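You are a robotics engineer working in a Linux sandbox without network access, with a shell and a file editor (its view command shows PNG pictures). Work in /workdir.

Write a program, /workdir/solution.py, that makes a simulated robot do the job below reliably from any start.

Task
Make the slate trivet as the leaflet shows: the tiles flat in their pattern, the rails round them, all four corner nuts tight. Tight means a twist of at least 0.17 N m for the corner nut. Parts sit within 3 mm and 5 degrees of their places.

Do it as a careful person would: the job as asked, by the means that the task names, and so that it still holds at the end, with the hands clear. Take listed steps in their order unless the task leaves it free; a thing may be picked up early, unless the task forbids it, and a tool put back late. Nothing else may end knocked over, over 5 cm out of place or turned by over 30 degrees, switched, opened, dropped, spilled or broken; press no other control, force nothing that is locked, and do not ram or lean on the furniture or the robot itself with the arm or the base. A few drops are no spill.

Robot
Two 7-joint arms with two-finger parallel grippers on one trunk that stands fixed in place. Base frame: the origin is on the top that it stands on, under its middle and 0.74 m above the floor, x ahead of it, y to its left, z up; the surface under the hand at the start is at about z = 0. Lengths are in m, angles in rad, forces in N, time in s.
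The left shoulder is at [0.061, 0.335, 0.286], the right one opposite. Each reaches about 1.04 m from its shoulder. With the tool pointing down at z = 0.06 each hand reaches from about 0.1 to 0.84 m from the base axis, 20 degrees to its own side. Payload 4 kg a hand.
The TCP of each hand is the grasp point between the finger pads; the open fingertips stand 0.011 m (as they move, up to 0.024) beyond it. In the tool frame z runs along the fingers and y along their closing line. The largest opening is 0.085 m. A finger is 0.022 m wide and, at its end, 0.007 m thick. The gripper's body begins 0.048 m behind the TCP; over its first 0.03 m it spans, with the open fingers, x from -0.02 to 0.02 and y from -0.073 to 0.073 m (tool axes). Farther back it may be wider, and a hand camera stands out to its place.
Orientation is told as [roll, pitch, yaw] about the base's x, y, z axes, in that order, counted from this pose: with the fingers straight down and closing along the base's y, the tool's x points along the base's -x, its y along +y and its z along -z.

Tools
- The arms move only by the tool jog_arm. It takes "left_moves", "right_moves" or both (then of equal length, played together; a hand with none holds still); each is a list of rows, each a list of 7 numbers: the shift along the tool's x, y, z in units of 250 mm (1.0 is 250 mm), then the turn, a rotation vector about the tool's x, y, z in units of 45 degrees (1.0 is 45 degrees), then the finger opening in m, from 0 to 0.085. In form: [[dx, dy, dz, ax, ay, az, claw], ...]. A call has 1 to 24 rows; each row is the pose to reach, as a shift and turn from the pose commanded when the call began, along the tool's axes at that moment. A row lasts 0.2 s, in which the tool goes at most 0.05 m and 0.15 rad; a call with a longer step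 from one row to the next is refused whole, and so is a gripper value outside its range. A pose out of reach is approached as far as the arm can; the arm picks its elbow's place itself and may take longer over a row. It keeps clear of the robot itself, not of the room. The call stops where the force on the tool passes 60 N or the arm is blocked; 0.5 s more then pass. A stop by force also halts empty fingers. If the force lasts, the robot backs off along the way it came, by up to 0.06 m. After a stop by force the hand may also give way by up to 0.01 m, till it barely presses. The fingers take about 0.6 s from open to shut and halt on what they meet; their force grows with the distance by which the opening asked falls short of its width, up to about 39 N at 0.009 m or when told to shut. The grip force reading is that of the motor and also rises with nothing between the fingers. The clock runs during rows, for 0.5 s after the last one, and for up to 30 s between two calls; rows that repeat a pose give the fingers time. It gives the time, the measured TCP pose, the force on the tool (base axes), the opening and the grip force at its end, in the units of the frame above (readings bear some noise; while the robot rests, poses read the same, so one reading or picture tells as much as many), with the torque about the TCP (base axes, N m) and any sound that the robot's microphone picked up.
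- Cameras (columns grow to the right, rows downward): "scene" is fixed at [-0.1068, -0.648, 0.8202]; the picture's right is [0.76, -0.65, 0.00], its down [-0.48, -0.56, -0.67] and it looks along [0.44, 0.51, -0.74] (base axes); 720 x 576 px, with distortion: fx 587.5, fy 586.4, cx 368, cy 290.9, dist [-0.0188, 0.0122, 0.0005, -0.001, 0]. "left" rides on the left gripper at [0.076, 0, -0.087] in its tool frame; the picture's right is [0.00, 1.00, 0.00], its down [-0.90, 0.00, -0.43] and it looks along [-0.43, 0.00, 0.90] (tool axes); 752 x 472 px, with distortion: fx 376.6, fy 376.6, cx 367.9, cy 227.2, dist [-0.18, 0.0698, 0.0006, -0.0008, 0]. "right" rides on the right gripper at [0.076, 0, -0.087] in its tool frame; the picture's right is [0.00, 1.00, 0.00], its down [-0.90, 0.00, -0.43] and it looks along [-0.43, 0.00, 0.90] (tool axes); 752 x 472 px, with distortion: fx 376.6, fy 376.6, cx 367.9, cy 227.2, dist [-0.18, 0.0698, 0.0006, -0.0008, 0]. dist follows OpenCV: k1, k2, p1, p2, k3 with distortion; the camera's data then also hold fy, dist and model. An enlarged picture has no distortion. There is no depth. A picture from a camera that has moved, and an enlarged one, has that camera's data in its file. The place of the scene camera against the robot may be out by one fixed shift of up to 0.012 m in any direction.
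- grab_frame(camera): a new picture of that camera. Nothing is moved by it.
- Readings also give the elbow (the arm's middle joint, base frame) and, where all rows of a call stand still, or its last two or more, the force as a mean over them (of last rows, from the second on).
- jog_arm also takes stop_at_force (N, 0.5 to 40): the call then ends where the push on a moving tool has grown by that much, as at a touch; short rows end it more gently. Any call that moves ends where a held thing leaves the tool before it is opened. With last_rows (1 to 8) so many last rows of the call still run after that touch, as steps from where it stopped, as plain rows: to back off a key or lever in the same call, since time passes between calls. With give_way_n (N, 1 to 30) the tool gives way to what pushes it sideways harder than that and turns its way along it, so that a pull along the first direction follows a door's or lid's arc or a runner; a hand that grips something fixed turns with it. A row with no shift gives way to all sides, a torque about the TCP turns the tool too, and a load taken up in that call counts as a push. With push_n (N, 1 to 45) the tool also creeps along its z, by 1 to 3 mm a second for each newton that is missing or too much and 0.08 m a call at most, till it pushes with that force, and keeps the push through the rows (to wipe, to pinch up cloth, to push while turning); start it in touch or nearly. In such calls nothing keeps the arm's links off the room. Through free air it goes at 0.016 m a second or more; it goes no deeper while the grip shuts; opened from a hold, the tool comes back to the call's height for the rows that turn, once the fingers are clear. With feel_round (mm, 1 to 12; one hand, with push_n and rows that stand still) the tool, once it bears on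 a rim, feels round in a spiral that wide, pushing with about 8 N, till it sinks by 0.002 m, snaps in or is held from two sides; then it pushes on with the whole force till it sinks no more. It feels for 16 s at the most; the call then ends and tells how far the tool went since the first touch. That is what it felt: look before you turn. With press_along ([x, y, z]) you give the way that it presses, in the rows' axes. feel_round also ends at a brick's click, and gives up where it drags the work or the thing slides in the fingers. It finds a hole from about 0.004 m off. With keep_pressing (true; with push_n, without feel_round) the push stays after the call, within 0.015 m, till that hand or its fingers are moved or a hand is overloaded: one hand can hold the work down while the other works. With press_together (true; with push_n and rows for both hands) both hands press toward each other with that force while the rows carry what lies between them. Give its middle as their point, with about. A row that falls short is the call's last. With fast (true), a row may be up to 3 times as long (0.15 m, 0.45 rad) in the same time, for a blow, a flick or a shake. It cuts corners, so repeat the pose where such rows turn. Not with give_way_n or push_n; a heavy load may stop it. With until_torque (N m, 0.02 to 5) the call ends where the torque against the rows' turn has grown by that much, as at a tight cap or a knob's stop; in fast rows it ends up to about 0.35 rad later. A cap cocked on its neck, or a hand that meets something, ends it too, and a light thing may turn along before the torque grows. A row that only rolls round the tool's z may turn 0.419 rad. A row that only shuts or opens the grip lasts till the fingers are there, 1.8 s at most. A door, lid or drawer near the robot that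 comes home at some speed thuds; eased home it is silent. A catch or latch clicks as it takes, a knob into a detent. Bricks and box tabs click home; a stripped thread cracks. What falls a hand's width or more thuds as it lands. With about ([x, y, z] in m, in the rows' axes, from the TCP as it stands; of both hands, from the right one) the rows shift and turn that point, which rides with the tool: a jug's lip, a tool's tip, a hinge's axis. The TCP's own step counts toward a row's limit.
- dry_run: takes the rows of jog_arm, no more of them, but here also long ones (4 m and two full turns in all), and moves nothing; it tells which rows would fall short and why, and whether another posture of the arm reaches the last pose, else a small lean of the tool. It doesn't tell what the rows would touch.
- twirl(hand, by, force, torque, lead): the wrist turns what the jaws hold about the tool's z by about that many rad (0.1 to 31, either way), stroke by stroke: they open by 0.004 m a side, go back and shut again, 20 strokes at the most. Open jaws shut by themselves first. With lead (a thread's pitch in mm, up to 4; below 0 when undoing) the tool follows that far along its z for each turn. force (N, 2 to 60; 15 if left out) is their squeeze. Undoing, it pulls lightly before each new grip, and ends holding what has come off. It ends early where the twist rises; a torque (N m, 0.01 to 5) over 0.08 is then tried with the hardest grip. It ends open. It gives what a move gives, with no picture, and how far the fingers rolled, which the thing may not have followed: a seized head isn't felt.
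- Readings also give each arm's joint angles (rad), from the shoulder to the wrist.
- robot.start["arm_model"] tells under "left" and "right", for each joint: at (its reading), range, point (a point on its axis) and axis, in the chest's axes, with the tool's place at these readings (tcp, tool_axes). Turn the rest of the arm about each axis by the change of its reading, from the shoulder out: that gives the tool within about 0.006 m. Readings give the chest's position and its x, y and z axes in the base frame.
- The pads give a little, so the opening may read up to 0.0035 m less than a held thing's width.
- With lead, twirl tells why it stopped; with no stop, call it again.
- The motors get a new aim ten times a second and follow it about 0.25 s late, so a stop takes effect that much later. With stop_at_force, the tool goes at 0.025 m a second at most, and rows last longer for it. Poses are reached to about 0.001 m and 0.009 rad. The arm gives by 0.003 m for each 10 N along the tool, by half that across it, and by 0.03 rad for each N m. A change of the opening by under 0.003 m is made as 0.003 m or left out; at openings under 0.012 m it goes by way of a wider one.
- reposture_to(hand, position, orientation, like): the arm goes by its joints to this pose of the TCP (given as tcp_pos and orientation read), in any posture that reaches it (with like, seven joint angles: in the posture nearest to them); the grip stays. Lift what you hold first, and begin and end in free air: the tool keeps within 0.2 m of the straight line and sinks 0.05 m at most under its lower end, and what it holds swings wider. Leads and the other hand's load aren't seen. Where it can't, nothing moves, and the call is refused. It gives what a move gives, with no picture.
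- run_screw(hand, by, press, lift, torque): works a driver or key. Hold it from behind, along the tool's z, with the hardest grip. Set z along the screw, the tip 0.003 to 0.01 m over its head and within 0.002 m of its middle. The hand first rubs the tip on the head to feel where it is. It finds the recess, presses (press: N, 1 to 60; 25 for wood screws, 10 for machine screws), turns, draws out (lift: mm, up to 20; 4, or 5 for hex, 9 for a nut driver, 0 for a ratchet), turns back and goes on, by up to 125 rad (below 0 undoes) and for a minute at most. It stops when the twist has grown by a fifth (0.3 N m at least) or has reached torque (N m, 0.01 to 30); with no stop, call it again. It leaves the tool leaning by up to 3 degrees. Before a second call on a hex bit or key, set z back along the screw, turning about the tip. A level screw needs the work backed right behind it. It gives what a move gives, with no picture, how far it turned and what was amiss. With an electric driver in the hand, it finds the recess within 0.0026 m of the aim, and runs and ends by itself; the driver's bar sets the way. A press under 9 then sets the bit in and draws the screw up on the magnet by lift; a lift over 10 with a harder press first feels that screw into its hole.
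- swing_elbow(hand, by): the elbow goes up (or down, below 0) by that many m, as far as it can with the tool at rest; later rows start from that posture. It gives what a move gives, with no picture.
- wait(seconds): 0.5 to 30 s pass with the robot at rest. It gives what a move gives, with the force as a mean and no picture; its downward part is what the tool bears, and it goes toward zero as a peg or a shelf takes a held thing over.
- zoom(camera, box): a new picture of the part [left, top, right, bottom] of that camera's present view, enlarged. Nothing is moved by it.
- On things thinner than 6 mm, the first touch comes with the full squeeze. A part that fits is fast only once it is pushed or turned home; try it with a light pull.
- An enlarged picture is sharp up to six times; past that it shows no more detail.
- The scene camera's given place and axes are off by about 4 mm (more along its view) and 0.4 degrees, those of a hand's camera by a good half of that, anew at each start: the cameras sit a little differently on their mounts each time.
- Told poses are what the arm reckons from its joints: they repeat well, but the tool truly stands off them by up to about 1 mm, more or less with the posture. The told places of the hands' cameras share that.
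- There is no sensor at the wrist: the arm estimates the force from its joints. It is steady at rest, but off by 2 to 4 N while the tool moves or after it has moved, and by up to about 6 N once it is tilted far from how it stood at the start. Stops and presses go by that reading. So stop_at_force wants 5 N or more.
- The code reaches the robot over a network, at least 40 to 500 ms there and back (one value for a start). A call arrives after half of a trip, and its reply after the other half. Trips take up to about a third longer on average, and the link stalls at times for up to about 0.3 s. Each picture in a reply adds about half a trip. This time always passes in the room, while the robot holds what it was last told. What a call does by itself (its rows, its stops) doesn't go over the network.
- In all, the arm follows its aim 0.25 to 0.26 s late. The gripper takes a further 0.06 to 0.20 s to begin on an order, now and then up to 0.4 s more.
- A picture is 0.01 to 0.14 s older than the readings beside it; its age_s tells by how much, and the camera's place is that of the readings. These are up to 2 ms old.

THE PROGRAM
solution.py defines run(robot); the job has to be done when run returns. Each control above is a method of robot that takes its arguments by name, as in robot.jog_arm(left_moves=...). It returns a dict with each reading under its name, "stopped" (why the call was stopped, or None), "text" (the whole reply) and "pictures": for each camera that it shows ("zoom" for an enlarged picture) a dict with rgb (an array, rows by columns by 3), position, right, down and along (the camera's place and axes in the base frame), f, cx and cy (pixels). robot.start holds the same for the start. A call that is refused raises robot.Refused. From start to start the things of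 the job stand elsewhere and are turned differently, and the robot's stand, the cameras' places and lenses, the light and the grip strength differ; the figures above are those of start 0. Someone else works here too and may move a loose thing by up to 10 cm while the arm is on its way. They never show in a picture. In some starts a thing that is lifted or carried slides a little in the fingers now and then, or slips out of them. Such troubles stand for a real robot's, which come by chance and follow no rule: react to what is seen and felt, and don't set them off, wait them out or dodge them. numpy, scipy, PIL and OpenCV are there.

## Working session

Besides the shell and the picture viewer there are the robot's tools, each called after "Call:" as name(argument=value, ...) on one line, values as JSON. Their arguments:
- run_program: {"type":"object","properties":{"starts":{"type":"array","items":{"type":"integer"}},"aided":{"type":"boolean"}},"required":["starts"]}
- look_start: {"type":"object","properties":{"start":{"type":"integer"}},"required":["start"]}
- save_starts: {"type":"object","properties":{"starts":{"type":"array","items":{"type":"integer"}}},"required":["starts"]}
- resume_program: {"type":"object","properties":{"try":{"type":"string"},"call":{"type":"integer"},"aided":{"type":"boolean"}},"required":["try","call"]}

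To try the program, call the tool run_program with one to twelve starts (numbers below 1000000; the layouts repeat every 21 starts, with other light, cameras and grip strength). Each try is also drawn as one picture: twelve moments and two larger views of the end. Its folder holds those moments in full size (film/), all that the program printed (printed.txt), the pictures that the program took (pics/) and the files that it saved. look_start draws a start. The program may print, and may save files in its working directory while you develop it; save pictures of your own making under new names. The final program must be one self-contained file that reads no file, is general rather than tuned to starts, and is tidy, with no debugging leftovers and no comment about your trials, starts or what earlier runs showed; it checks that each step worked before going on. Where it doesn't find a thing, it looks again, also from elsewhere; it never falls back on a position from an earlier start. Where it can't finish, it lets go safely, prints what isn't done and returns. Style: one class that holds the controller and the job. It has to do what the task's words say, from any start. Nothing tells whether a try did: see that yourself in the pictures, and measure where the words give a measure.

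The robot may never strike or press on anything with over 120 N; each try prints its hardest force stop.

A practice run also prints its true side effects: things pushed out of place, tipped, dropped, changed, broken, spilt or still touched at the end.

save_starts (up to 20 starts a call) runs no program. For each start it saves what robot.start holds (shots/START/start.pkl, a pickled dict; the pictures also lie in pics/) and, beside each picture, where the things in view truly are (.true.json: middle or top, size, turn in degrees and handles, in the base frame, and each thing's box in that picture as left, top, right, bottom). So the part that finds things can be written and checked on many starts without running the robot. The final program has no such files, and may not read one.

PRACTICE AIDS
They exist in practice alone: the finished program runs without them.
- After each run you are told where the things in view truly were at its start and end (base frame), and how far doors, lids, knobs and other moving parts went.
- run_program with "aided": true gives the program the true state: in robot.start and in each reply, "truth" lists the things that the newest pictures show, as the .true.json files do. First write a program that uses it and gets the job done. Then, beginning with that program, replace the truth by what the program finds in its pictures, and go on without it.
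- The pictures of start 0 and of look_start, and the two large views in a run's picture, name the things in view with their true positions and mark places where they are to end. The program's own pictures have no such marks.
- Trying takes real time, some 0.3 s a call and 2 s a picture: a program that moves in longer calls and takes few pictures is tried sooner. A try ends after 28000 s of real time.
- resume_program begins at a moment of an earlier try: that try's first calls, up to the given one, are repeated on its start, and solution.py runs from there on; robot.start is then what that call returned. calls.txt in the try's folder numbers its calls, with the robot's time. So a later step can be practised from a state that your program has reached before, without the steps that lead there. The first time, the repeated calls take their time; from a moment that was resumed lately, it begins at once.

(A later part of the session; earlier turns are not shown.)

```bash
cd /workdir; sed -n 1,440p src/e_job.py
```

```text
# ---------------------------------------------------------------- the controller and the job

LOOK_HEIGHT, SURVEY_HEIGHT, PRESS_DEPTH = 0.07, 0.28, 0.0016
TABLE = prism(rectangle(-3, 3, -3, 3), -1, 0)


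class TrivetMaker:
    """Finds the kit on the table and puts it together in the leaflet's order.

    Whatever goes wrong on the way raises RuntimeError; the job then takes stock and goes on from what it sees.
    """

    def __init__(self, robot):
        self.robot, self.readings = robot, dict(robot.start)
        self.arms = [make_arm(hand, robot.start) for hand in HANDS]
        self.stand = stand_balls([arm.shoulder for arm in self.arms])
        self.steps = leaflet_steps()
        self.seats = [seat for step in self.steps for seat in step]
        self.board = self.leaflet = self.wall = self.active = self.lost = None
        self.board_in_doubt = False
        self.loose, self.table_points = [], [arm.shoulder[:2] for arm in self.arms]
        self.dice = np.random.default_rng(0)

    def say(self, text):
        print(f"{self.readings['clock']:7.1f} s  {text}")

    # ------------------------------------------------------------ controls

    def call(self, control, **arguments):
        reply = getattr(self.robot, control)(**arguments)
        self.readings.update(reply)
        return reply

    def read(self, arm, name):
        return np.array(self.readings[f"{arm.hand}_{name}"], float)

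    def tool(self, arm):
        turn = Rotation.from_euler("xyz", self.read(arm, "orientation")).as_matrix()
        return stacked(turn, self.read(arm, "tcp_pos")) @ TOOL_DOWN

    def station(self, arm):
        station, wrist = stations_of(arm, self.tool(arm)), arm.sign * self.read(arm, "joint angles")[6]
        station[ROLL] = wrist + wrap(station[ROLL] - wrist)
        return station

    def other(self, arm):
        return self.arms[arm is self.arms[0]]

    def jog(self, arm, rows, **options):
        """Play rows of shifts, turns and openings; tells whether the hand stopped at a touch."""
        moves = np.round(np.array(rows) / [*ROW_UNITS, 1], 6).tolist()
        stopped = self.call("jog_arm", **{f"{arm.hand}_moves": moves}, **options)["stopped"]
        self.feel_load(arm)
        if stopped and not options:
            arm.mishaps.append(self.station(arm))
            raise RuntimeError(f"the {arm.hand} hand was stopped: {stopped}")
        return bool(stopped)

    def feel_load(self, arm):
        if arm.load and self.read(arm, "opening") < KINDS[arm.load.name].width - 0.006:
            self.lost = Item(name=arm.load.name, frame=self.tool(arm) @ inverse(arm.load.grip))
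            arm.load = None
            raise RuntimeError(f"the {self.lost.name} slipped out of the {arm.hand} hand")

    def play(self, arm, path, **options):
        """Go through tool poses. Rows count from the measured pose, so a short move takes up the arm's error."""
        for first in range(0, len(path), MOST_ROWS):
            back, poses = inverse(self.tool(arm)), path[first:first + MOST_ROWS]
            if self.jog(arm, [[*unscrew(back @ frame), arm.claw] for frame in poses], **options):
                return True
            if np.abs(shortfall(self.tool(arm), poses[-1]) / np.repeat([0.012, 0.04], 3)).max() > 1:
                arm.mishaps.append(stations_of(arm, poses[-1]))
                raise RuntimeError(f"the {arm.hand} hand fell short of its aim")
        return False

    def line(self, start, goal, step=ROW_SHIFT):
        change = unscrew(inverse(start) @ goal)
        count = 1 + int(max(np.linalg.norm(change[:3]) / step, np.linalg.norm(change[3:]) / ROW_TURN))
        return [start @ screw(change * k / count) for k in range(1, count + 1)]

    def move(self, arm, goal):
        self.play(arm, self.line(self.tool(arm), goal))

    def lower(self, arm, goal, force=8):
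        """Go down slowly; tells whether something was touched on the way."""
        return self.play(arm, self.line(self.tool(arm), goal, 0.005), stop_at_force=force)

    def settle(self, arm, goal, within=0.0004, turned=0.006):
        """Go to a pose near by, and correct till the readings agree with it."""
        for _ in range(4):
            self.move(arm, goal)
            missing = shortfall(self.tool(arm), goal)
            if np.hypot(*missing[:2]) < within and abs(missing[5]) < turned:
                break

    def set_claw(self, arm, opening):
        arm.claw = min(WIDE_OPEN, float(opening))
        self.jog(arm, [[0, 0, 0, 0, 0, 0, arm.claw]])

    # ------------------------------------------------------------ getting about

    def cover(self, arm):
        """Balls that cover the hand and what it holds, in tool axes."""
        hand = hand_balls(min(WIDE_OPEN, max(arm.claw, self.read(arm, "opening"))))
        return np.vstack([hand, load_balls(arm.load.name, arm.load.grip)]) if arm.load else hand

    def balls(self, arm):
        return arm_balls(arm, self.read(arm, "joint angles"), self.cover(arm))

    def clearance(self, balls, others=None):
        """How far each set of balls stays from the leaflet, the wall, the stand and other balls."""
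        room = [outside(placed(solid, frame), balls[..., :3]) - balls[..., 3]
                for solid, frame in ((LEAFLET, self.leaflet), (WALL, self.wall))]
        room += [ball_gaps(balls, self.stand) - 0.008]
        room += [] if others is None else [ball_gaps(balls, others) - 0.02]
        return np.min(room, 0).min(-1)

    def effort(self, arm, tools, opening):
        """How awkward each of a stack of tool poses is for an arm; infinite where it can't take the pose."""
        flat = tools.reshape(-1, 4, 4)
        stations, costs = stations_of(arm, flat), np.full(len(flat), np.inf)
        near = (np.abs(stations[:, REACH] - 0.45) < 0.28) & (np.abs(stations[:, ROLL]) < 3.0)
        if near.any():
            stations = stations[near]
            angles = postures(arm, stations)
            balls = arm_balls(arm, angles, hand_balls(min(opening, WIDE_OPEN)))
            room, bulk = self.clearance(balls), balls[:, balls[0, :, 3] > 0.015]
            studs = np.c_[carry(self.board, [stud.corners[8:].mean(0) for stud in STUDS]), np.zeros(4)]
            good = reaches(arm, angles, flat[near], 0.025) & (room > 0.005)
            good &= (lowest(bulk) > 0.018) & (ball_gaps(bulk, studs).min(-1) > 0.003)
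            excess = np.c_[0.04 - room, np.hypot(*stations[:, OUTWARD:].T), np.abs(stations[:, ROLL]) - 2.2,
                           0.8 - angles[:, 3], angles[:, 3] - 2.3, 0.2 - angles[:, 5]]
            cost = excess.clip(0) @ (200, 10, 4, 6, 12, 4)
            for mishap in arm.mishaps:
                cost += 8 * (way_length(mishap, stations) < 0.4)
            costs[near] = np.where(good, cost, np.inf)
        return costs.reshape(tools.shape[:-2])

    def approach_cost(self, arm, tools):
        return way_length(self.station(arm), stations_of(arm, tools)) + 5 * (arm is not self.active)

    def route(self, arm, end, others=None):
        """Tool poses that lead to a station clear of everything, and the balls that they sweep; None if there are none."""
        local, start, angles = self.cover(arm), self.station(arm), self.read(arm, "joint angles")
        lifted = np.array([start, end])
        for station, tool in zip(lifted, tools_at(arm, lifted)):
            station[HEIGHT] += max(0, TRAVEL_HEIGHT - (carry(tool, local[:, :3])[:, 2] - local[:, 3]).min())
        for attempt in range(120):
            mix = np.sort(self.dice.uniform(-0.3, 1.3, (2, 6)), 0).clip(0, 1) if attempt > 3 else np.outer((0.2, 0.8), np.ones(6))
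            vias = lifted[0] + mix * (lifted[1] - lifted[0])
            vias[:, HEIGHT] += (0, 0.04, 0.1, 0.2)[attempt % 4]
            vias += self.dice.normal(size=(2, 6)) * (0.3, 0.1, 0, 0.6, 0.15, 0.15) * min(1, max(0, attempt - 3) / 30)
            corners = [start, lifted[0], *(vias if attempt else []), lifted[1], end]
            legs = [leg(arm, a, b) for a, b in zip(corners, corners[1:])]
            path = tools_at(arm, np.vstack([start, *legs]))
            joints = follow(arm, angles, path)
            balls = arm_balls(arm, joints, local)
            room, aloft = self.clearance(balls, others), balls[len(legs[0]):len(path) - len(legs[-1])]
            if (reaches(arm, joints, path, -0.01)[1:].all() and lowest(aloft).min() > TRAVEL_HEIGHT - 0.006
                    and room[-1] > 0 and room.min() > min(0.025, room[0], room[-1]) - 0.003):
                return Item(path=path[1:], balls=balls)
        return None

    def travel(self, arm, goal, opening=None):
        """Take a hand to a tool pose anywhere, with the other arm out of its way."""
        self.active, arm.claw = arm, arm.claw if opening is None else min(WIDE_OPEN, opening)
        if not arm.load:
            self.straighten(arm)
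        route = self.route(arm, stations_of(arm, goal))
        if route is None:
            arm.mishaps.append(stations_of(arm, goal))
            raise RuntimeError(f"the {arm.hand} hand has no clear way")
        self.make_way(self.other(arm), route.balls.reshape(-1, 4))
        self.play(arm, route.path)

    def make_way(self, arm, swept):
        """Park an idle arm clear of the balls that the other will sweep."""
        if ball_gaps(self.balls(arm), swept).min() > 0.05:
            return
        self.straighten(arm)
        here = self.station(arm)
        parks = np.array([(bearing, reach, height, np.clip(here[ROLL], -2, 2), 0, 0) for bearing in np.arange(-1.5, 1.6, 0.25)
                          for reach in (0.28, 0.4) for height in (0.15, 0.27, 0.38)])
        balls = arm_balls(arm, postures(arm, parks), self.cover(arm))
        room, over_board = ball_gaps(balls, swept).min(-1), ball_gaps(balls, np.c_[self.board[None, :3, 3], 0.2]).min(-1)
        cost = self.effort(arm, tools_at(arm, parks), WIDE_OPEN) + way_length(here, parks)
        cost += 60 * (0.2 - room).clip(0) + 20 * (0.2 - over_board).clip(0) + np.where(room > 0.025, 0, np.inf)
        for index in np.argsort(cost)[:min(4, np.isfinite(cost).sum())]:
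            if room[index] < ball_gaps(self.balls(arm), swept).min() + 0.01:
                return
            route = self.route(arm, parks[index], self.balls(self.other(arm)))
            if route:
                self.play(arm, route.path)
                return
        raise RuntimeError(f"the {arm.hand} arm can't get out of the way")

    def straighten(self, arm, allowed=0.55):
        """Bring an empty arm back to its elbow-up posture if it has strayed from that."""
        if np.abs(postures(arm, self.station(arm)[None])[0] - self.read(arm, "joint angles")).max() < allowed:
            return
        if self.station(arm)[HEIGHT] < 0.13:
            self.move(arm, raised(self.tool(arm), 0.14 - self.station(arm)[HEIGHT]))
        here, angles = self.station(arm), self.read(arm, "joint angles")
        ends = here + self.dice.normal(size=(150, 6)) * (0.3, 0.08, 0.05, 0.3, 0, 0)
        ends = ends.clip((-1.5, 0.3, 0.16, -2.6, 0, 0), (1.5, 0.62, 0.38, 2.6, 0, 0))
        goals = postures(arm, ends)
        balls = arm_balls(arm, np.linspace(angles, goals, 20), self.cover(arm))
        room = self.clearance(balls, self.balls(self.other(arm)))
        good = (room.min(0) > np.minimum(0.02, room[0] - 0.003)) & (lowest(balls).min(0) > TRAVEL_HEIGHT)
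        cost = np.abs(goals - angles).max(1) + 30 * (0.06 - room.min(0)).clip(0) + np.where(good, 0, np.inf)
        cost += self.effort(arm, tools_at(arm, ends), WIDE_OPEN) / 5
        if np.isfinite(cost.min()):
            tool = tools_at(arm, ends[cost.argmin()])
            self.call("reposture_to", hand=arm.hand, position=tool[:3, 3].tolist(), like=goals[cost.argmin()].tolist(),
                      orientation=Rotation.from_matrix((tool @ TOOL_DOWN)[:3, :3]).as_euler("xyz").tolist())

    # ------------------------------------------------------------ looking

    def view_of(self, picture, arm=None):
        """A picture of an arm's camera, or of the scene camera, with what the robot itself hides marked."""
        view = make_view(picture)
        view.told, view.trust = view.frame, 1.0 if arm else 0.15
        block_balls(view, np.vstack([self.balls(other) for other in self.arms if other is not arm]))
        if arm:
            view.frame = view.told @ arm.mount
            block_fingers(view, self.tool(arm), min(WIDE_OPEN, self.read(arm, "opening")))
        view.tint = table_tint(view)
        if arm:
            arm.tint = view.tint if arm.tint is None else arm.tint
            view.tint[1:] = arm.tint[1:]
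        return view

    def look(self, arm):
        return self.view_of(self.call("grab_frame", camera=arm.hand)["pictures"][arm.hand], arm)

    def laid_parts(self):
        return [seat for seat in self.seats if seat.laid is not None]

    def assembly(self):
        """The board with all that has been laid on it, as one model."""
        model = joined([(BOARD, np.eye(4))] + [(KINDS[seat.name].shape, seat.laid) for seat in self.laid_parts()])
        model.solids += STUDS
        return model

    def clutter(self, but=None):
        """The solids of everything on the table but one part."""
        return ([body(part.name, part.frame) for part in self.loose if part is not but]
                + [body(seat.name, self.board @ seat.laid) for seat in self.laid_parts() if seat is not but]
                + [placed(solid, self.board) for solid in [BOARD.body, *STUDS]])

    def on_board(self, part):
        return outside(prism(BOARD.outline, -1, 1), carry(inverse(self.board), part.frame[:3, 3])) < 0

    def wanted(self, name):
        """How many parts of a kind must be lying about."""
        return (sum(seat.name == name and seat.laid is None for seat in self.seats)
                - sum(arm.load.name == name for arm in self.arms if arm.load))

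    def known(self, name):
        return [part for part in self.loose if part.name == name]

    def forget(self, *parts):
        self.loose = [other for other in self.loose if not any(other is part for part in parts)]

    def locate_board(self, view, blockers=(), guesses=None):
        """Measure the board anew; what lies on it goes along."""
        model, snug, results = self.assembly(), (0.0015, 0.0015, 0.001, 0.003, 0.003, 0.008), []
        blockers = [*blockers, placed(LEAFLET, self.leaflet)]
        for guess in guesses or [levelled(self.board, BOARD_HEIGHT)]:
            results.append(fit(view, model, guess, snug, blockers))
            if results[-1].share < 0.6:
                rough = fit(view, model, guess, (0.008, 0.008, 0, 0, 0, 0.05), blockers)
                results.append(fit(view, model, rough.frame, snug, blockers))
        best = max(results, key=lambda result: result.share * (result.seen > 30))
        self.board_in_doubt = best.share < 0.55 or best.seen <= 30
        if self.board_in_doubt:
            raise RuntimeError("the board isn't where it was")
        for part in filter(self.on_board, self.loose):
            part.frame = best.frame @ inverse(self.board) @ part.frame
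        self.board = best.frame

    def spot(self, view, part, guesses=()):
        """Measure a part where it is thought to lie; tells whether it is there."""
        sort, blockers, results = KINDS[part.name], self.clutter(part), []
        lever = np.abs(sort.shape.outline).max() if sort.period else np.inf
        for reach, guess in itertools.product((0.0015, 0.005), [part.frame, *guesses]):
            result = fit(view, sort.shape, guess, (reach, reach, 0.0003, 0, 0, 0.6 * reach / lever), blockers)
            results.append((result.share * (result.whole > 0.3) * (hue_fit(view, part.name, result.frame) > 0.4), result.frame))
            if results[-1][0] > 0.85:
                break
        share, frame = max(results, key=lambda result: result[0])
        if share > 0.62:
            part.frame, part.distance = frame, np.linalg.norm(frame[:3, 3] - view.frame[:3, 3])
        return share > 0.62

    def notice(self, view, middle, radius):
        """Note the parts that a picture shows lying on the table round a point."""
        view = Item(**{**vars(view), "blocked": view.blocked.copy()})
        block_balls(view, self.stand)
        block_out(view, placed(LEAFLET, self.leaflet).corners, 2)
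        block_out(view, carry(self.board, prism(BOARD.outline, -0.012, 0).corners))
        found = find_parts(view, [name for name in KINDS if self.wanted(name)], middle, radius)
        found = [part for part in found if outside(placed(WALL, self.wall), part.frame[:3, 3]) > 0 and not self.on_board(part)]
        for part in found:
            part.distance = np.linalg.norm(part.frame[:3, 3] - view.frame[:3, 3])
            self.table_points.append(part.frame[:2, 3])
            same = next((old for old in self.known(part.name) if apart(old, part) < 0.015), None)
            if same is None:
                self.forget(*[old for old in self.loose if overlap(old, part)])
                unseen = [old for old in self.known(part.name) if all(apart(old, new) > 0.015 for new in found)]
                if unseen and len(self.known(part.name)) >= self.wanted(part.name):
                    self.forget(min(unseen, key=lambda old: apart(old, part)))
                self.loose.append(part)
            elif part.distance < same.distance or apart(same, part) > 0.003:
                same.frame, same.distance = nearest_turn(part.name, part.frame, same.frame), part.distance

    def lookouts(self, cells, height):
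        """Poses from which a hand can survey the table, each with the cells that it would see."""
        stations = np.array([(bearing, reach, height, roll, 0, 0) for bearing in np.arange(-1.6, 1.7, 0.32)
                             for reach in (0.3, 0.43, 0.56, 0.68) for roll in (-2.3, -1.2, 0, 1.2, 2.3)])
        out = []
        for arm in self.arms:
            tools, view = tools_at(arm, stations), arm.blank
            for tool, cost in zip(tools, self.effort(arm, tools, WIDE_OPEN)):
                if np.isfinite(cost) and np.linalg.norm(tool[:2, 3] - self.board[:2, 3]) < 0.6:
                    seen = self.shows(Item(**{**vars(view), "frame": tool @ view.frame}), cells)
                    out.append(Item(arm=arm, tool=tool, cost=cost, seen=seen))
        return out

    def shows(self, view, cells):
        eye = view.frame[:3, 3]
        return (in_sight(view, project(view, cells), 25) & (unit(eye - cells)[:, 2] > 0.6)
                & ~hides(placed(LEAFLET, self.leaflet), cells, eye))

    def survey(self, names, around, spread, most_views, height=SURVEY_HEIGHT):
        """Look over the table, most of all round a point, till all parts of these kinds are known."""
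        cells = level_grid(0.75, 0.03) + self.board[:3, 3] * (1, 1, 0)
        cells = cells[(outside(placed(WALL, self.wall), cells) > 0.01) & (cells[:, 0] > -0.06)]
        weights = np.exp(-(np.linalg.norm(cells[:, :2] - around, axis=1) / spread) ** 4) + 0.003
        lookouts = self.lookouts(cells, height)
        for _ in range(min(most_views, len(lookouts))):
            if all(len(self.known(name)) >= self.wanted(name) for name in names):
                return
            gains = [weights @ out.seen / (10 + out.cost + self.approach_cost(out.arm, out.tool)) for out in lookouts]
            best = lookouts.pop(int(np.argmax(gains * self.dice.uniform(0.9, 1, len(gains)))))
            self.travel(best.arm, best.tool, WIDE_OPEN)
            view = self.look(best.arm)
            self.notice(view, view.frame[:2, 3] + 0.12 * view.frame[:2, 2], 1.7 * height)
            block_balls(view, self.stand)
            weights[self.shows(view, cells)] *= 0.25

    # ------------------------------------------------------------ getting to know the place

    def find_room(self):
        """Find the board, the leaflet and the wall."""
        pictures = self.robot.start["pictures"]
        views = [self.view_of(pictures[arm.hand], arm) for arm in self.arms]
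        for arm, view in zip(self.arms, views):
            arm.blank = Item(**{**vars(view), "frame": inverse(self.tool(arm)) @ view.frame, "blocked": 0 * view.blocked})
            block_fingers(arm.blank, np.eye(4), WIDE_OPEN)
        views.append(self.view_of(pictures["scene"]))
        for attempt in range(4):
            for view in views:
                block_balls(view, self.stand)
            self.board = find_board(views)
            self.leaflet = None if self.board is None else find_leaflet(views, self.board)
            if self.leaflet is not None:
                break
            if attempt == 3:
                raise RuntimeError("the board and its leaflet can't be found")
            for arm in self.arms:
                self.move(arm, raised(self.tool(arm), 0.02) @ pose(yaw=0.7 * np.sign(self.station(arm)[ROLL])))
                views.append(self.look(arm))
        for view in views:
            block_out(view, placed(LEAFLET, self.leaflet).corners, 4)
        self.wall = find_wall(views, self.leaflet)
        if self.wall is None:
            self.wall = self.leaflet @ pose(y=STAND_DEPTH)
        self.table_points += list(carry(self.board, BOARD.body.corners)[:, :2])

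    def calibrate(self, arm):
        """Find how a hand's camera truly sits, from the lines on the board seen from several sides."""
        tools = np.array([[pose(*self.board[:2, 3], z, yaw) @ pose(x=0.15 * z) @ TOOL_DOWN for z in (0.1, 0.17)]
                          for yaw in np.arange(0, TURN, TURN / 24)])
        costs, rolls = self.effort(arm, tools, WIDE_OPEN).max(1), stations_of(arm, tools[:, 0])[:, ROLL]
        order = [k for k in np.argsort(-rolls * np.sign(self.station(arm)[ROLL])) if costs[k] < costs.min() + 3]
        if not order:
            raise RuntimeError(f"the {arm.hand} hand can't get over the board")
        seen = []
        for count, k in enumerate(np.linspace(0, len(order) - 1, 4).round().astype(int)):
            self.travel(arm, tools[order[k], 1 - count % 2], WIDE_OPEN)
            view = self.look(arm)
            result = fit(view, BOARD, levelled(self.board, BOARD_HEIGHT), (0.005, 0.005, 0.003, 0.01, 0.01, 0.02))
            self.board_in_doubt = result.share < 0.5
            if self.board_in_doubt:
                raise RuntimeError("the board isn't where it was")
            result.good &= result.edges[:, 13] == LINE
            seen.append((view, result))
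        spread, start = np.r_[np.repeat([0.003, 0.006], 3), 0.01, 0.01, 0.05], levelled(self.board, BOARD_HEIGHT)

        def misfit(change):
            for view, _ in seen:
                view.frame = view.told @ screw(change[:6])
            board = start @ pose(change[6], change[7], 0, change[8])
            return np.concatenate([misses(view, result, board) for view, result in seen] + [change / spread])

        solution = least_squares(misfit, np.zeros(9), x_scale=spread, loss="soft_l1")
        if np.percentile(np.abs(misfit(solution.x)), 90) > 1.0:
            raise RuntimeError(f"the views of the {arm.hand} camera disagree")
        arm.mount, self.board = screw(solution.x[:6]), start @ pose(*solution.x[6:8], 0, solution.x[8])
        for view, _ in seen:
            self.notice(view, self.board[:2, 3], 0.3)
        return [view for view, _ in seen]

    def find_board_again(self):
        """Look for the board round where it was, from well above."""
        arm = next((arm for arm in self.arms if arm.load), None)
        tools = np.array([pose(*self.board[:2, 3], 0.24, yaw) @ pose(x=0.04) @ TOOL_DOWN for yaw in np.arange(0, TURN, 0.4)])
        arm, tool = self.easiest([arm] if arm else self.arms, tools[None], WIDE_OPEN, 3)
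        self.travel(arm, tools[tool], None if arm.load else WIDE_OPEN)
        view = self.look(arm)
        plan = chart(view, BOARD_HEIGHT, self.board[:2, 3], 0.32, 0.004)
        evidence = np.where(plan.seen, 1 - likeness("table", plan.tones), 0.5)
        guesses = [raised(guess, BOARD_HEIGHT) for guess in best_places(plan, evidence, BOARD, np.pi, 0.014, 0.25)[:3]]
        guesses = [nearest_turn("long rail", guess, self.board) for guess in guesses] + [levelled(self.board, BOARD_HEIGHT)]
        self.locate_board(view, self.load_solids(arm), guesses)

    # ------------------------------------------------------------ planning

    def easiest(self, arms, tools, opening, whim=0.0):
        """The arm, and the index along the stack's second axis, for which all tool poses along its first are easiest."""
        costs = np.array([self.effort(arm, tools, opening).max(0) + self.approach_cost(arm, tools[0]) for arm in arms])
        if not np.isfinite(costs.min()):
            raise RuntimeError("no hand can get there")
        k, index = np.unravel_index((costs + whim * self.dice.random(costs.shape)).argmin(), costs.shape)
        return arms[k], index

    def handling(self, arm, name, frames, ways):
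        """The effort of holding a part at each of these poses in each way and turn, and the tool's poses."""
        tools = np.array(frames)[:, None, None] @ ways
```

```bash
cd /workdir; sed -n 440,880p src/e_job.py
```

```text
        tools = np.array(frames)[:, None, None] @ ways
        return self.effort(arm, np.stack([tools, raised(tools, LOOK_HEIGHT)]), KINDS[name].width + 0.016).max(0), tools

    def finger_room(self, part, grip):
        """How far each finger can stand off a part on the way down to it; 0 if they don't fit."""
        others, tool, width = self.clutter(part) + [TABLE], part.frame @ grip, KINDS[part.name].width
        return next((room for room in (0.008, 0.005, 0.003) if gaps(
            finger_solids(tool, width + 2 * room) + finger_solids(tool, width), others)[0] > 0.0018), 0)

    def landing(self, seat, grip):
        """Where, in board axes, to set a part down for a seat; None if there is no room.

        A tile lands where the fingers have room, and from where it can be slid to its seat.
        """
        if not seat.name.endswith("tile"):
            return seat.frame
        others = [placed(solid, inverse(self.board)) for solid in self.clutter()]
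        tile = body(seat.name, raised(seat.frame, 0.002))
        solids, best = [tile] + finger_solids(seat.frame @ grip, KINDS[seat.name].width + 0.007), np.zeros(3)
        for reach, step in ((0.052, 0.002), (0.002, 0.0002)):
            shifts = best + level_grid(reach, step)
            shifts = shifts[outside(prism(BOARD.outline, -1, 1), seat.frame[:3, 3] + shifts) < -0.018]
            room = gaps(solids, others, shifts)
            shifts, room = shifts[room > -0.0008], room[room > -0.0008]
            free = free_ways(tile, others, shifts) if len(shifts) else []
            if not np.any(free):
                return None
            choice = np.argmax(np.minimum(room, 0.0025) - 0.015 * np.linalg.norm(shifts, axis=1) - ~free)
            best = shifts[choice]
        return pose(*best) @ seat.frame if room[choice] > 0.0003 else None

    def spots(self, name, seats):
        """Free places on the table, each with the effort of taking a part from there to a seat."""
        points = self.dice.uniform((0.1, -0.7, 0), (0.8, 0.7, 0), (500, 3))
        points = points[Delaunay(self.table_points).find_simplex(points[:, :2]) >= 0]
        others = self.clutter() + [placed(LEAFLET, self.leaflet), placed(WALL, self.wall)]
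        frames = []
        for yaw in self.dice.uniform(0, TURN, 8):
            free = points[gaps([body(name, pose(yaw=yaw))], others, points) > 0.03]
            frames += [pose(*point, yaw) for point in self.dice.permutation(free)[:10]]
        frames = [frame for frame in frames if self.clearance(load_balls(name, inverse(frame))) > 0.03]
        if not frames:
            raise RuntimeError("there is no free place on the table")
        ways, onward = ways_to_hold(name, KINDS[name].tilt), np.inf
        for arm in self.arms:
            taking = self.handling(arm, name, frames, ways)[0].min(2)
            giving = self.handling(arm, name, [self.board @ seat.frame for seat in seats], ways)[0].min((0, 2))
            onward = np.minimum(onward, (taking + giving).min(1))
        return frames, onward

    def plan_pick(self, parts, seats, by_way_of_table=False):
        """The arm, part and grip with which a part gets most easily to a seat, or to a free place; None if none does."""
        name, options = parts[0].name, []
        ways = ways_to_hold(name, 0.8 if by_way_of_table else KINDS[name].tilt)
        targets, onward = self.spots(name, seats) if by_way_of_table else ([self.board @ seat.frame for seat in seats], [0])
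        for arm in self.arms:
            taking, starts = self.handling(arm, name, [part.frame for part in parts], ways)
            if np.isfinite(taking).any():
                giving, ends = self.handling(arm, name, targets, ways)
                between = way_length(stations_of(arm, starts)[:, None, :, :, None], stations_of(arm, ends)[:, :, None])
                costs = ((taking + self.approach_cost(arm, starts))[:, None, :, :, None] + between
                         + (giving + np.reshape(onward, (-1, 1, 1)))[:, :, None])
                options += [(costs[index], arm, index) for index in zip(*np.nonzero(np.isfinite(costs)))]
        rooms, landings, plans = {}, {}, []
        for cost, arm, (part, target, way, first, second) in sorted(options, key=lambda option: option[0]):
            if plans and cost > min(plan.cost for plan in plans):
                break
            if (part, way, first) not in rooms:
                rooms[part, way, first] = self.finger_room(parts[part], ways[way, first])
            if rooms[part, way, first] and (target, way, second) not in landings:
                landings[target, way, second] = by_way_of_table or self.landing(seats[target], ways[way, second]) is not None
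            if rooms[part, way, first] and landings[target, way, second]:
                plans.append(Item(cost=cost + 800 * (0.008 - rooms[part, way, first]), arm=arm, part=parts[part],
                                  grip=ways[way, first], relay=by_way_of_table))
        return min(plans, key=lambda plan: plan.cost, default=None)

    def better_place(self, part):
        """The shift that makes a part easier to take: away from what crowds it, and into easy reach."""
        shifts, others, name = level_grid(0.12, 0.008), self.clutter(part), part.name
        places, size = part.frame[:3, 3] + shifts, np.abs(KINDS[name].shape.outline).max()
        usable = free_ways(body(name, raised(part.frame, 0.002)), others, shifts)
        if self.on_board(part):
            usable &= outside(prism(BOARD.outline, -1, 1), carry(inverse(self.board), places)) < -0.018
        else:
            hull = Delaunay([*self.table_points, *(places[len(places) // 2, :2] + circle(0, 0, 0.03, 6))])
            usable &= hull.find_simplex(places[:, :2]) >= 0
        crowding = np.mean([(0.008 - gaps(finger_solids(part.frame @ grip, KINDS[name].width), others, shifts)).clip(0)
                            for grip in ways_to_hold(name, 0).reshape(-1, 4, 4)], 0)
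        remote = np.min([(np.abs(np.linalg.norm((places - arm.shoulder)[:, :2], axis=1) - 0.48) - 0.16).clip(0)
                         for arm in self.arms], 0)
        hemmed = (0.05 - self.clearance(np.c_[places, np.full(len(places), size)][:, None])).clip(0)
        cost = 10 * crowding + remote + hemmed + 0.1 * np.linalg.norm(shifts, axis=1) + np.where(usable, 0, np.inf)
        cost[len(cost) // 2] = np.inf
        if not np.isfinite(cost.min()):
            raise RuntimeError(f"the {name} can be neither taken nor slid")
        return shifts[cost.argmin()]

    def plan_touch(self, part, shift):
        """The arm, its pose for dragging a part by the top, and its pose for looking at the part, both in part axes."""
        sort, options = KINDS[part.name], []
        for x, y in sort.touches:
            point = carry(part.frame, (x, y, sort.shape.top))
            stances = [(heading(self.tool(arm)) + np.pi + turn, 0.0) for arm in self.arms for turn in np.arange(0, TURN, TURN / 8)]
            stances += [(np.arctan2(*(arm.shoulder - point)[1::-1]) + turn, tilt) for arm in self.arms
                        for turn in (0, -0.4, 0.4) for tilt in (-0.7, -0.4, 0.5, 0.85, 1.0, 1.15)]
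            for yaw, tilt in stances:
                tips = tilted(tilt) @ pose(FINGER_HALF * np.sign(tilt), 0, -tip_length(DRAG_OPENING))
                options.append([pose(*point, yaw) @ tips, pose(*point, yaw) @ pose(0.035, 0, 0.04) @ tips])
        options = np.array(options).swapaxes(0, 1)
        arm, index = self.easiest(self.arms, np.concatenate([options, pose(*shift) @ options]), DRAG_OPENING)
        return arm, *(inverse(part.frame) @ options[:, index])

    # ------------------------------------------------------------ handling parts

    def find_near(self, arm, part, guesses=()):
        """Look at a loose part from close by, and at what lies round it; tells whether it is where it was."""
        view, before = self.look(arm), part.frame
        if self.on_board(part):
            self.locate_board(view, [body(part.name, part.frame)])
        else:
            self.notice(view, before[:2, 3], 0.12)
        if not any(part is other for other in self.loose):
            return False
        if not self.spot(view, part, guesses):
            self.forget(part)
            self.lost = part
            raise RuntimeError(f"the {part.name} isn't where it was")
        return np.abs(shortfall(part.frame, before) / np.repeat([0.012, 0.15], 3)).max() < 1

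    def pick(self, plan):
        arm, part, width = plan.arm, plan.part, KINDS[plan.part.name].width
        self.travel(arm, raised(part.frame @ plan.grip, LOOK_HEIGHT), width + 0.03)
        room = self.find_near(arm, part) and self.finger_room(part, plan.grip)
        if not room:
            return
        goal, arm.claw = part.frame @ plan.grip, min(WIDE_OPEN, width + 2 * room)
        self.settle(arm, raised(goal, 0.022), room / 5, 0.02)
        if self.lower(arm, goal) and self.tool(arm)[2, 3] > goal[2, 3] + 0.003:
            raise RuntimeError(f"the fingers met something on the way down to the {part.name}")
        grip = inverse(part.frame) @ self.tool(arm)
        self.set_claw(arm, 0)
        if not -0.004 < self.read(arm, "opening") - width < 0.0025:
            self.set_claw(arm, width + 2 * room)
            raise RuntimeError(f"the fingers did not close on the {part.name} as they should")
        grip = plan.grip @ pose(*(inverse(plan.grip) @ grip)[:3, 3] * (1, 0, 1))
        arm.load = Item(name=part.name, grip=grip, relay=plan.relay, tries=0)
        self.forget(part)

    def load_solids(self, arm):
        return [body(arm.load.name, self.tool(arm) @ inverse(arm.load.grip))] if arm.load else []

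    def check_load(self, arm, view):
        """Measure how a held part sits in the fingers: it may have slid."""
        load, tool = arm.load, self.tool(arm)
        model, spin = joined([(KINDS[load.name].shape, inverse(load.grip))]), float(KINDS[load.name].period > 0)
        snug = (0.0015, 0.0005, 0.001, 0.002, 0.006, 0.003 * spin)
        best = fit(view, model, tool, snug)
        for reach in (0.003, 0.006, 0.012):
            if best.share < 0.88:
                rough = fit(view, model, tool, (reach, 0.0007, 0.7 * reach, 0.004, 15 * reach, 0.01 * spin))
                result = fit(view, model, rough.frame, snug)
                best = result if result.share > best.share + 0.08 else best
        if best.share < 0.6:
            raise RuntimeError(f"it can't be seen how the {load.name} sits in the fingers")
        load.grip = load.grip @ inverse(best.frame) @ tool

    def release(self, arm, frame):
        """Let go of a part, lift the hand and look where the part has come to lie."""
        part = Item(name=arm.load.name, frame=frame, distance=np.inf, drags=0)
        arm.load = None
        self.loose.append(part)
        self.set_claw(arm, self.read(arm, "opening") + 0.007)
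        self.move(arm, raised(self.tool(arm), LOOK_HEIGHT))
        self.find_near(arm, part)

    def deliver(self, arm, seats):
        """Take a held part to a seat if that can be done, or else to a free place on the table."""
        load, sort = arm.load, KINDS[arm.load.name]
        load.tries += 1
        ways = np.array([[pose(yaw=turn) @ load.grip for turn in np.arange(0, TURN - 0.01, sort.period or TURN / 10)]])
        if not load.relay and load.tries <= 4:
            costs, tools = self.handling(arm, load.name, [self.board @ seat.frame for seat in seats], ways)
            costs = (costs + self.approach_cost(arm, tools))[:, 0]
            for index in np.argsort(costs, axis=None)[:np.isfinite(costs).sum()]:
                seat, turn = np.unravel_index(index, costs.shape)
                target = self.landing(seats[seat], ways[0, turn])
                if target is not None:
                    load.grip = ways[0, turn]
                    return self.lay(arm, seats[seat], target)
        frames, onward = self.spots(load.name, seats)
        costs, tools = self.handling(arm, load.name, frames, ways)
        costs = (costs + self.approach_cost(arm, tools))[:, 0] + np.minimum(onward, 100)[:, None]
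        if not np.isfinite(costs.min()):
            raise RuntimeError(f"there is no place to put the {load.name} down")
        spot, turn = np.unravel_index(costs.argmin(), costs.shape)
        load.grip = ways[0, turn]
        return self.put_down(arm, frames[spot])

    def put_down(self, arm, frame):
        goal = frame @ arm.load.grip
        self.travel(arm, raised(goal, LOOK_HEIGHT))
        self.notice(self.look(arm), frame[:2, 3], 0.15)
        if gaps([body(arm.load.name, frame)], self.clutter())[0] < 0.02:
            raise RuntimeError("the place on the table isn't free")
        self.move(arm, raised(goal, 0.03))
        self.lower(arm, raised(goal, -0.001), 7)
        self.release(arm, frame)

    def lay(self, arm, seat, target):
        """Set a held part down on the board."""
        load, sort, tile = arm.load, KINDS[seat.name], seat.name.endswith("tile")
        self.travel(arm, raised(self.board @ target, TRAVEL_HEIGHT + 0.002 - BOARD_HEIGHT - target[2, 3]) @ load.grip)
        view = self.look(arm)
        self.check_load(arm, view)
        self.locate_board(view, self.load_solids(arm))
        target = self.landing(seat, load.grip)
        if target is None:
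            raise RuntimeError(f"there is no room to set the {seat.name} down")
        dither = self.dice.normal(size=3) * (0.0005, 0.0005, 0.003) * (load.tries > 1)
        goal = self.board @ target @ pose(dither[0], dither[1], 0, dither[2]) @ load.grip
        clear = (RAIL_HEIGHT if tile else STUD_HEIGHT) + 0.005 - target[2, 3]
        self.settle(arm, raised(goal, clear), 0.0004, 0.006 if tile else 0.0025 if sort.period else 0.1)
        self.lower(arm, raised(goal, sort.release - 0.002 * (seat.name == "nut")), 8 if sort.period else 6)
        short = self.tool(arm)[2, 3] - goal[2, 3] - sort.release
        if short > 0.003:
            self.move(arm, raised(goal, clear))
            raise RuntimeError(f"the {seat.name} stopped {1000 * short:.0f} mm above its place")
        self.release(arm, raised(self.board @ target, sort.release * (seat.name == "nut")))

    def drag(self, part, shift, look_first=False):
        """Slide a part by pressing the fingertips on its top."""
        arm, touch, lookout = self.plan_touch(part, shift)
        if look_first:
            self.travel(arm, part.frame @ lookout, DRAG_OPENING)
            if not self.find_near(arm, part):
                return
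        part.drags = getattr(part, "drags", 0) + 1
        touch = part.frame @ touch
        self.travel(arm, raised(touch, 0.008), DRAG_OPENING)
        if not self.lower(arm, raised(touch, -0.005), 6) or abs(self.tool(arm)[2, 3] - touch[2, 3]) > 0.004:
            self.move(arm, raised(touch, 0.04))
            self.find_near(arm, part)
            raise RuntimeError(f"the top of the {part.name} isn't felt where it should be")
        start = raised(self.tool(arm), -PRESS_DEPTH)
        goal = pose(*shift) @ start
        self.play(arm, [start] + self.line(start, goal, 0.008))
        for _ in range(2):
            missing = shortfall(self.tool(arm), goal)[:2]
            if np.hypot(*missing) > 0.0003:
                self.move(arm, pose(*missing) @ self.tool(arm))
        before, part.frame = part.frame, pose(*shift) @ part.frame
        above = raised(self.tool(arm), 0.025)
        self.play(arm, [above] + self.line(above, part.frame @ lookout))
        self.find_near(arm, part, [pose(*share * shift) @ before for share in (0.75, 0.5, 0.25, 0)])

    def slide_to_seat(self, part, seat):
        """Count a part as laid if it is on its seat, or slide it there; tells whether either could be done."""
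        local = nearest_turn(part.name, inverse(self.board) @ part.frame, seat.frame)
        missing, tile = shortfall(local, seat.frame), part.name.endswith("tile")
        height = -missing[2] - THREAD_LENGTH / 2 * (part.name == "nut")
        if abs(height) > (0.005 if part.name == "nut" else 0.002) or np.abs(missing[3:]).max() > 0.05:
            return False
        if np.hypot(*missing[:2]) < (0.002 if not tile or getattr(part, "drags", 0) >= 3 else 0.0007):
            seat.laid, seat.done = pose(*local[:2, 3], seat.frame[2, 3], heading(local)), part.name != "nut"
            self.forget(part)
            self.say(f"{part.name} laid, {1000 * np.hypot(*missing[:2]):.1f} mm and {np.degrees(abs(missing[5])):.1f} degrees off")
            return True
        shift = (self.board[:3, :3] @ missing[:3]) * (1, 1, 0)
        course = body(part.name, raised(self.board @ seat.frame, 0.002))
        if (tile and getattr(part, "drags", 0) < 6 and np.hypot(*missing[:2]) < 0.07
                and (np.hypot(*missing[:2]) < 0.004 or free_ways(course, self.clutter(part), -0.85 * shift[None])[0])):
            self.drag(part, shift)
            return True
        return False

    def stroke_range(self, seat):
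        """The arm, and the rolls between which it can turn a nut without coming near anything."""
        options, middle = [], (self.board @ seat.frame)[:3, 3] + (0, 0, 0.005 + tip_length(KINDS["nut"].width))
        for arm in self.arms:
            stations = np.tile(stations_of(arm, pose(*middle) @ TOOL_DOWN), (27, 1))
            stations[:, ROLL] = np.linspace(-2.6, 2.6, 27)
            tools = tools_at(arm, stations)
            costs = self.effort(arm, np.stack([tools, raised(tools, 0.04)]), 0.036).max(0)
            for low, high in itertools.combinations(range(27), 2):
                if 4 <= high - low <= 20:
                    cost = costs[low:high + 1].max() + 150 / (high - low) + 5 * (arm is not self.active)
                    options.append((cost, arm, stations[high], 0.2 * (high - low)))
        cost, arm, station, span = min(options, key=lambda option: option[0])
        if not np.isfinite(cost):
            raise RuntimeError("no hand can turn this nut")
        return arm, tools_at(arm, station), span

    def nut_height(self, arm, seat):
        """Look at a nut on its stud: where the stud is, and how far the nut stands above the rail."""
        view = self.look(arm)
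        self.locate_board(view, [body("nut", raised(self.board @ seat.frame, rise)) for rise in (0, THREAD_LENGTH)])
        results = [fit(view, NUT, raised(self.board @ seat.frame, rise), (0.0003, 0.0003, 0.002, 0, 0, 0)) for rise in (0, 0.003, 0.006)]
        best = max(results, key=lambda result: result.share)
        if best.share < 0.5:
            seat.laid, self.lost = None, Item(name="nut", frame=self.board @ seat.frame)
            raise RuntimeError("the nut isn't on its stud")
        return best.frame[:3, 3], (inverse(self.board @ seat.frame) @ best.frame)[2, 3]

    def tighten(self, seat):
        """Run a nut down its stud stroke by stroke, then tighten it by torque."""
        arm, start, span = self.stroke_range(seat)
        opening, count = KINDS["nut"].width + 0.011, int(np.ceil(span / ROW_ROLL))
        self.travel(arm, raised(start, 0.04), opening)
        self.make_way(self.other(arm), np.c_[start[None, :3, 3] + (0, 0, 0.11), 0.13])
        middle, height = self.nut_height(arm, seat)
        start[:2, 3] = middle[:2]
        self.settle(arm, raised(start, 0.02), 0.001, 0.1)
        if self.lower(arm, start):
            raise RuntimeError("the fingers met something on the way down to the nut")
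        self.settle(arm, start, 0.0003, 0.1)
        rolls = np.linspace(0, span, count + 1)[1:]
        for stroke in range(int((max(height, 0) / THREAD_PITCH * TURN + 4) / span) + 1):
            rows = [(0, 0, opening), (-0.001, 0, opening)] + [(-0.001, -roll, opening) for roll in rolls] if stroke else []
            rise, back = (-0.001, -span) if stroke else (0, 0)
            rows += [(rise, back, 0)] + [(rise + 0.001, back + roll, 0) for roll in (0, *rolls)]
            self.jog(arm, [[0, 0, z, 0, 0, roll, claw] for z, roll, claw in rows])
            if not 0.02 < self.read(arm, "opening") < 0.028:
                arm.claw = opening
                raise RuntimeError("the fingers lost the nut")
        self.jog(arm, [[0, 0, 0, 0, 0, -roll, opening] for roll in (0, *rolls / 2)])
        stopped = self.call("twirl", hand=arm.hand, by=min(3.0, span), torque=0.22, force=40, lead=1000 * THREAD_PITCH)["stopped"]
        self.set_claw(arm, opening)
        self.move(arm, raised(self.tool(arm), 0.04))
        height = self.nut_height(arm, seat)[1]
        seat.done = bool(stopped) and height < 0.0015
        if not seat.done:
            raise RuntimeError(f"the nut isn't tight yet ({1000 * height:.1f} mm above the rail)")
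        self.say("nut tight")

    # ------------------------------------------------------------ the job

    def advance(self, seats):
        """Do the next thing toward filling these seats."""
        name = seats[0].name
        if self.board_in_doubt:
            return self.find_board_again()
        for arm in self.arms:
            if arm.load:
                return self.deliver(arm, [seat for seat in seats if seat.laid is None])
        if self.lost:
            lost, self.lost = self.lost, None
            return self.survey([lost.name], lost.frame[:2, 3], 0.15, 4, 0.2)
        for seat in seats:
            if seat.laid is not None:
                return self.tighten(seat)
        if not self.known(name):
            self.survey([name], self.board[:2, 3], 0.55, 10)
            if not self.known(name):
                raise RuntimeError(f"no {name} can be found")
        parts = list(filter(self.on_board, self.known(name))) or self.known(name)
        for part, seat in itertools.product(filter(self.on_board, parts), seats):
            if self.slide_to_seat(part, seat):
                return None
        plan = self.plan_pick(parts, seats) or self.plan_pick(parts, seats, True)
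        if plan:
            return self.pick(plan)
        part = parts[self.dice.integers(len(parts))]
        return self.drag(part, self.better_place(part), look_first=True)

    def take_stock(self):
        """After a mishap: lift the hands clear, and open those that hold nothing."""
        self.call("wait", seconds=0.5)
        for arm in self.arms:
            if not arm.load and self.read(arm, "grip_force") > 5:
                self.set_claw(arm, self.read(arm, "opening") + 0.008)
            rise = TRAVEL_HEIGHT - lowest(self.balls(arm))
            if rise > 0.005:
                self.move(arm, raised(self.tool(arm), rise))
            if not arm.load:
                self.straighten(arm, 0.35)

    def persist(self, action, finished, most_mishaps=8):
        """Repeat an action till it has got somewhere, taking stock after each mishap."""
        mishaps, shaken = 0, False
        for _ in range(40):
            if finished():
                return
            try:
                if shaken:
                    shaken = False
                    self.take_stock()
                action()
            except (RuntimeError, self.robot.Refused) as mishap:
                self.say(mishap)
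                mishaps, shaken = mishaps + 1, True
                if mishaps > most_mishaps:
                    break
        raise RuntimeError("too much has gone wrong with this step")

    def prepare(self):
        """Calibrate the cameras, make sure of the leaflet's place and find the parts."""
        views = {}

        def next_camera():
            if self.board_in_doubt:
                self.find_board_again()
            arm = next(arm for arm in self.arms if arm.hand not in views)
            views[arm.hand] = self.calibrate(arm)

        self.persist(next_camera, lambda: len(views) == len(self.arms))
        leaflet, support = fit_together(sum(views.values(), []), PAGE, self.leaflet, (0.005, 0.002, 0.004, 0.008, 0.02, 0.01),
                                        PAGE_MOUNTING)
        self.leaflet = leaflet if support > 40 else self.leaflet
        surveys = []
        self.persist(lambda: surveys.append(self.survey(KINDS, self.board[:2, 3], 0.55, 8)), lambda: surveys)

    def finish(self):
        """Leave the hands empty and clear of the work."""
        self.take_stock()
        for arm in self.arms:
            if arm.load:
                self.deliver(arm, self.steps[0])
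            if lowest(self.balls(arm)) < 0.12:
                self.move(arm, raised(self.tool(arm), 0.07))

    def work(self):
        try:
            self.find_room()
            self.prepare()
            while not all(seat.done for seat in self.seats):
                seats = next(seats for seats in ([seat for seat in step if not seat.done] for step in self.steps) if seats)
                self.persist(lambda: self.advance(seats), lambda: any(seat.done for seat in seats))
        except (RuntimeError, self.robot.Refused) as reason:
            self.say(f"giving up: {reason}")
        try:
            self.finish()
        except (RuntimeError, self.robot.Refused) as reason:
            self.say(f"the hands could not be cleared: {reason}")
        undone = [seat.name for seat in self.seats if not seat.done]
        self.say(f"not done: {', '.join(undone)}" if undone else "the trivet is finished")


def run(robot):
    TrivetMaker(robot).work()
```

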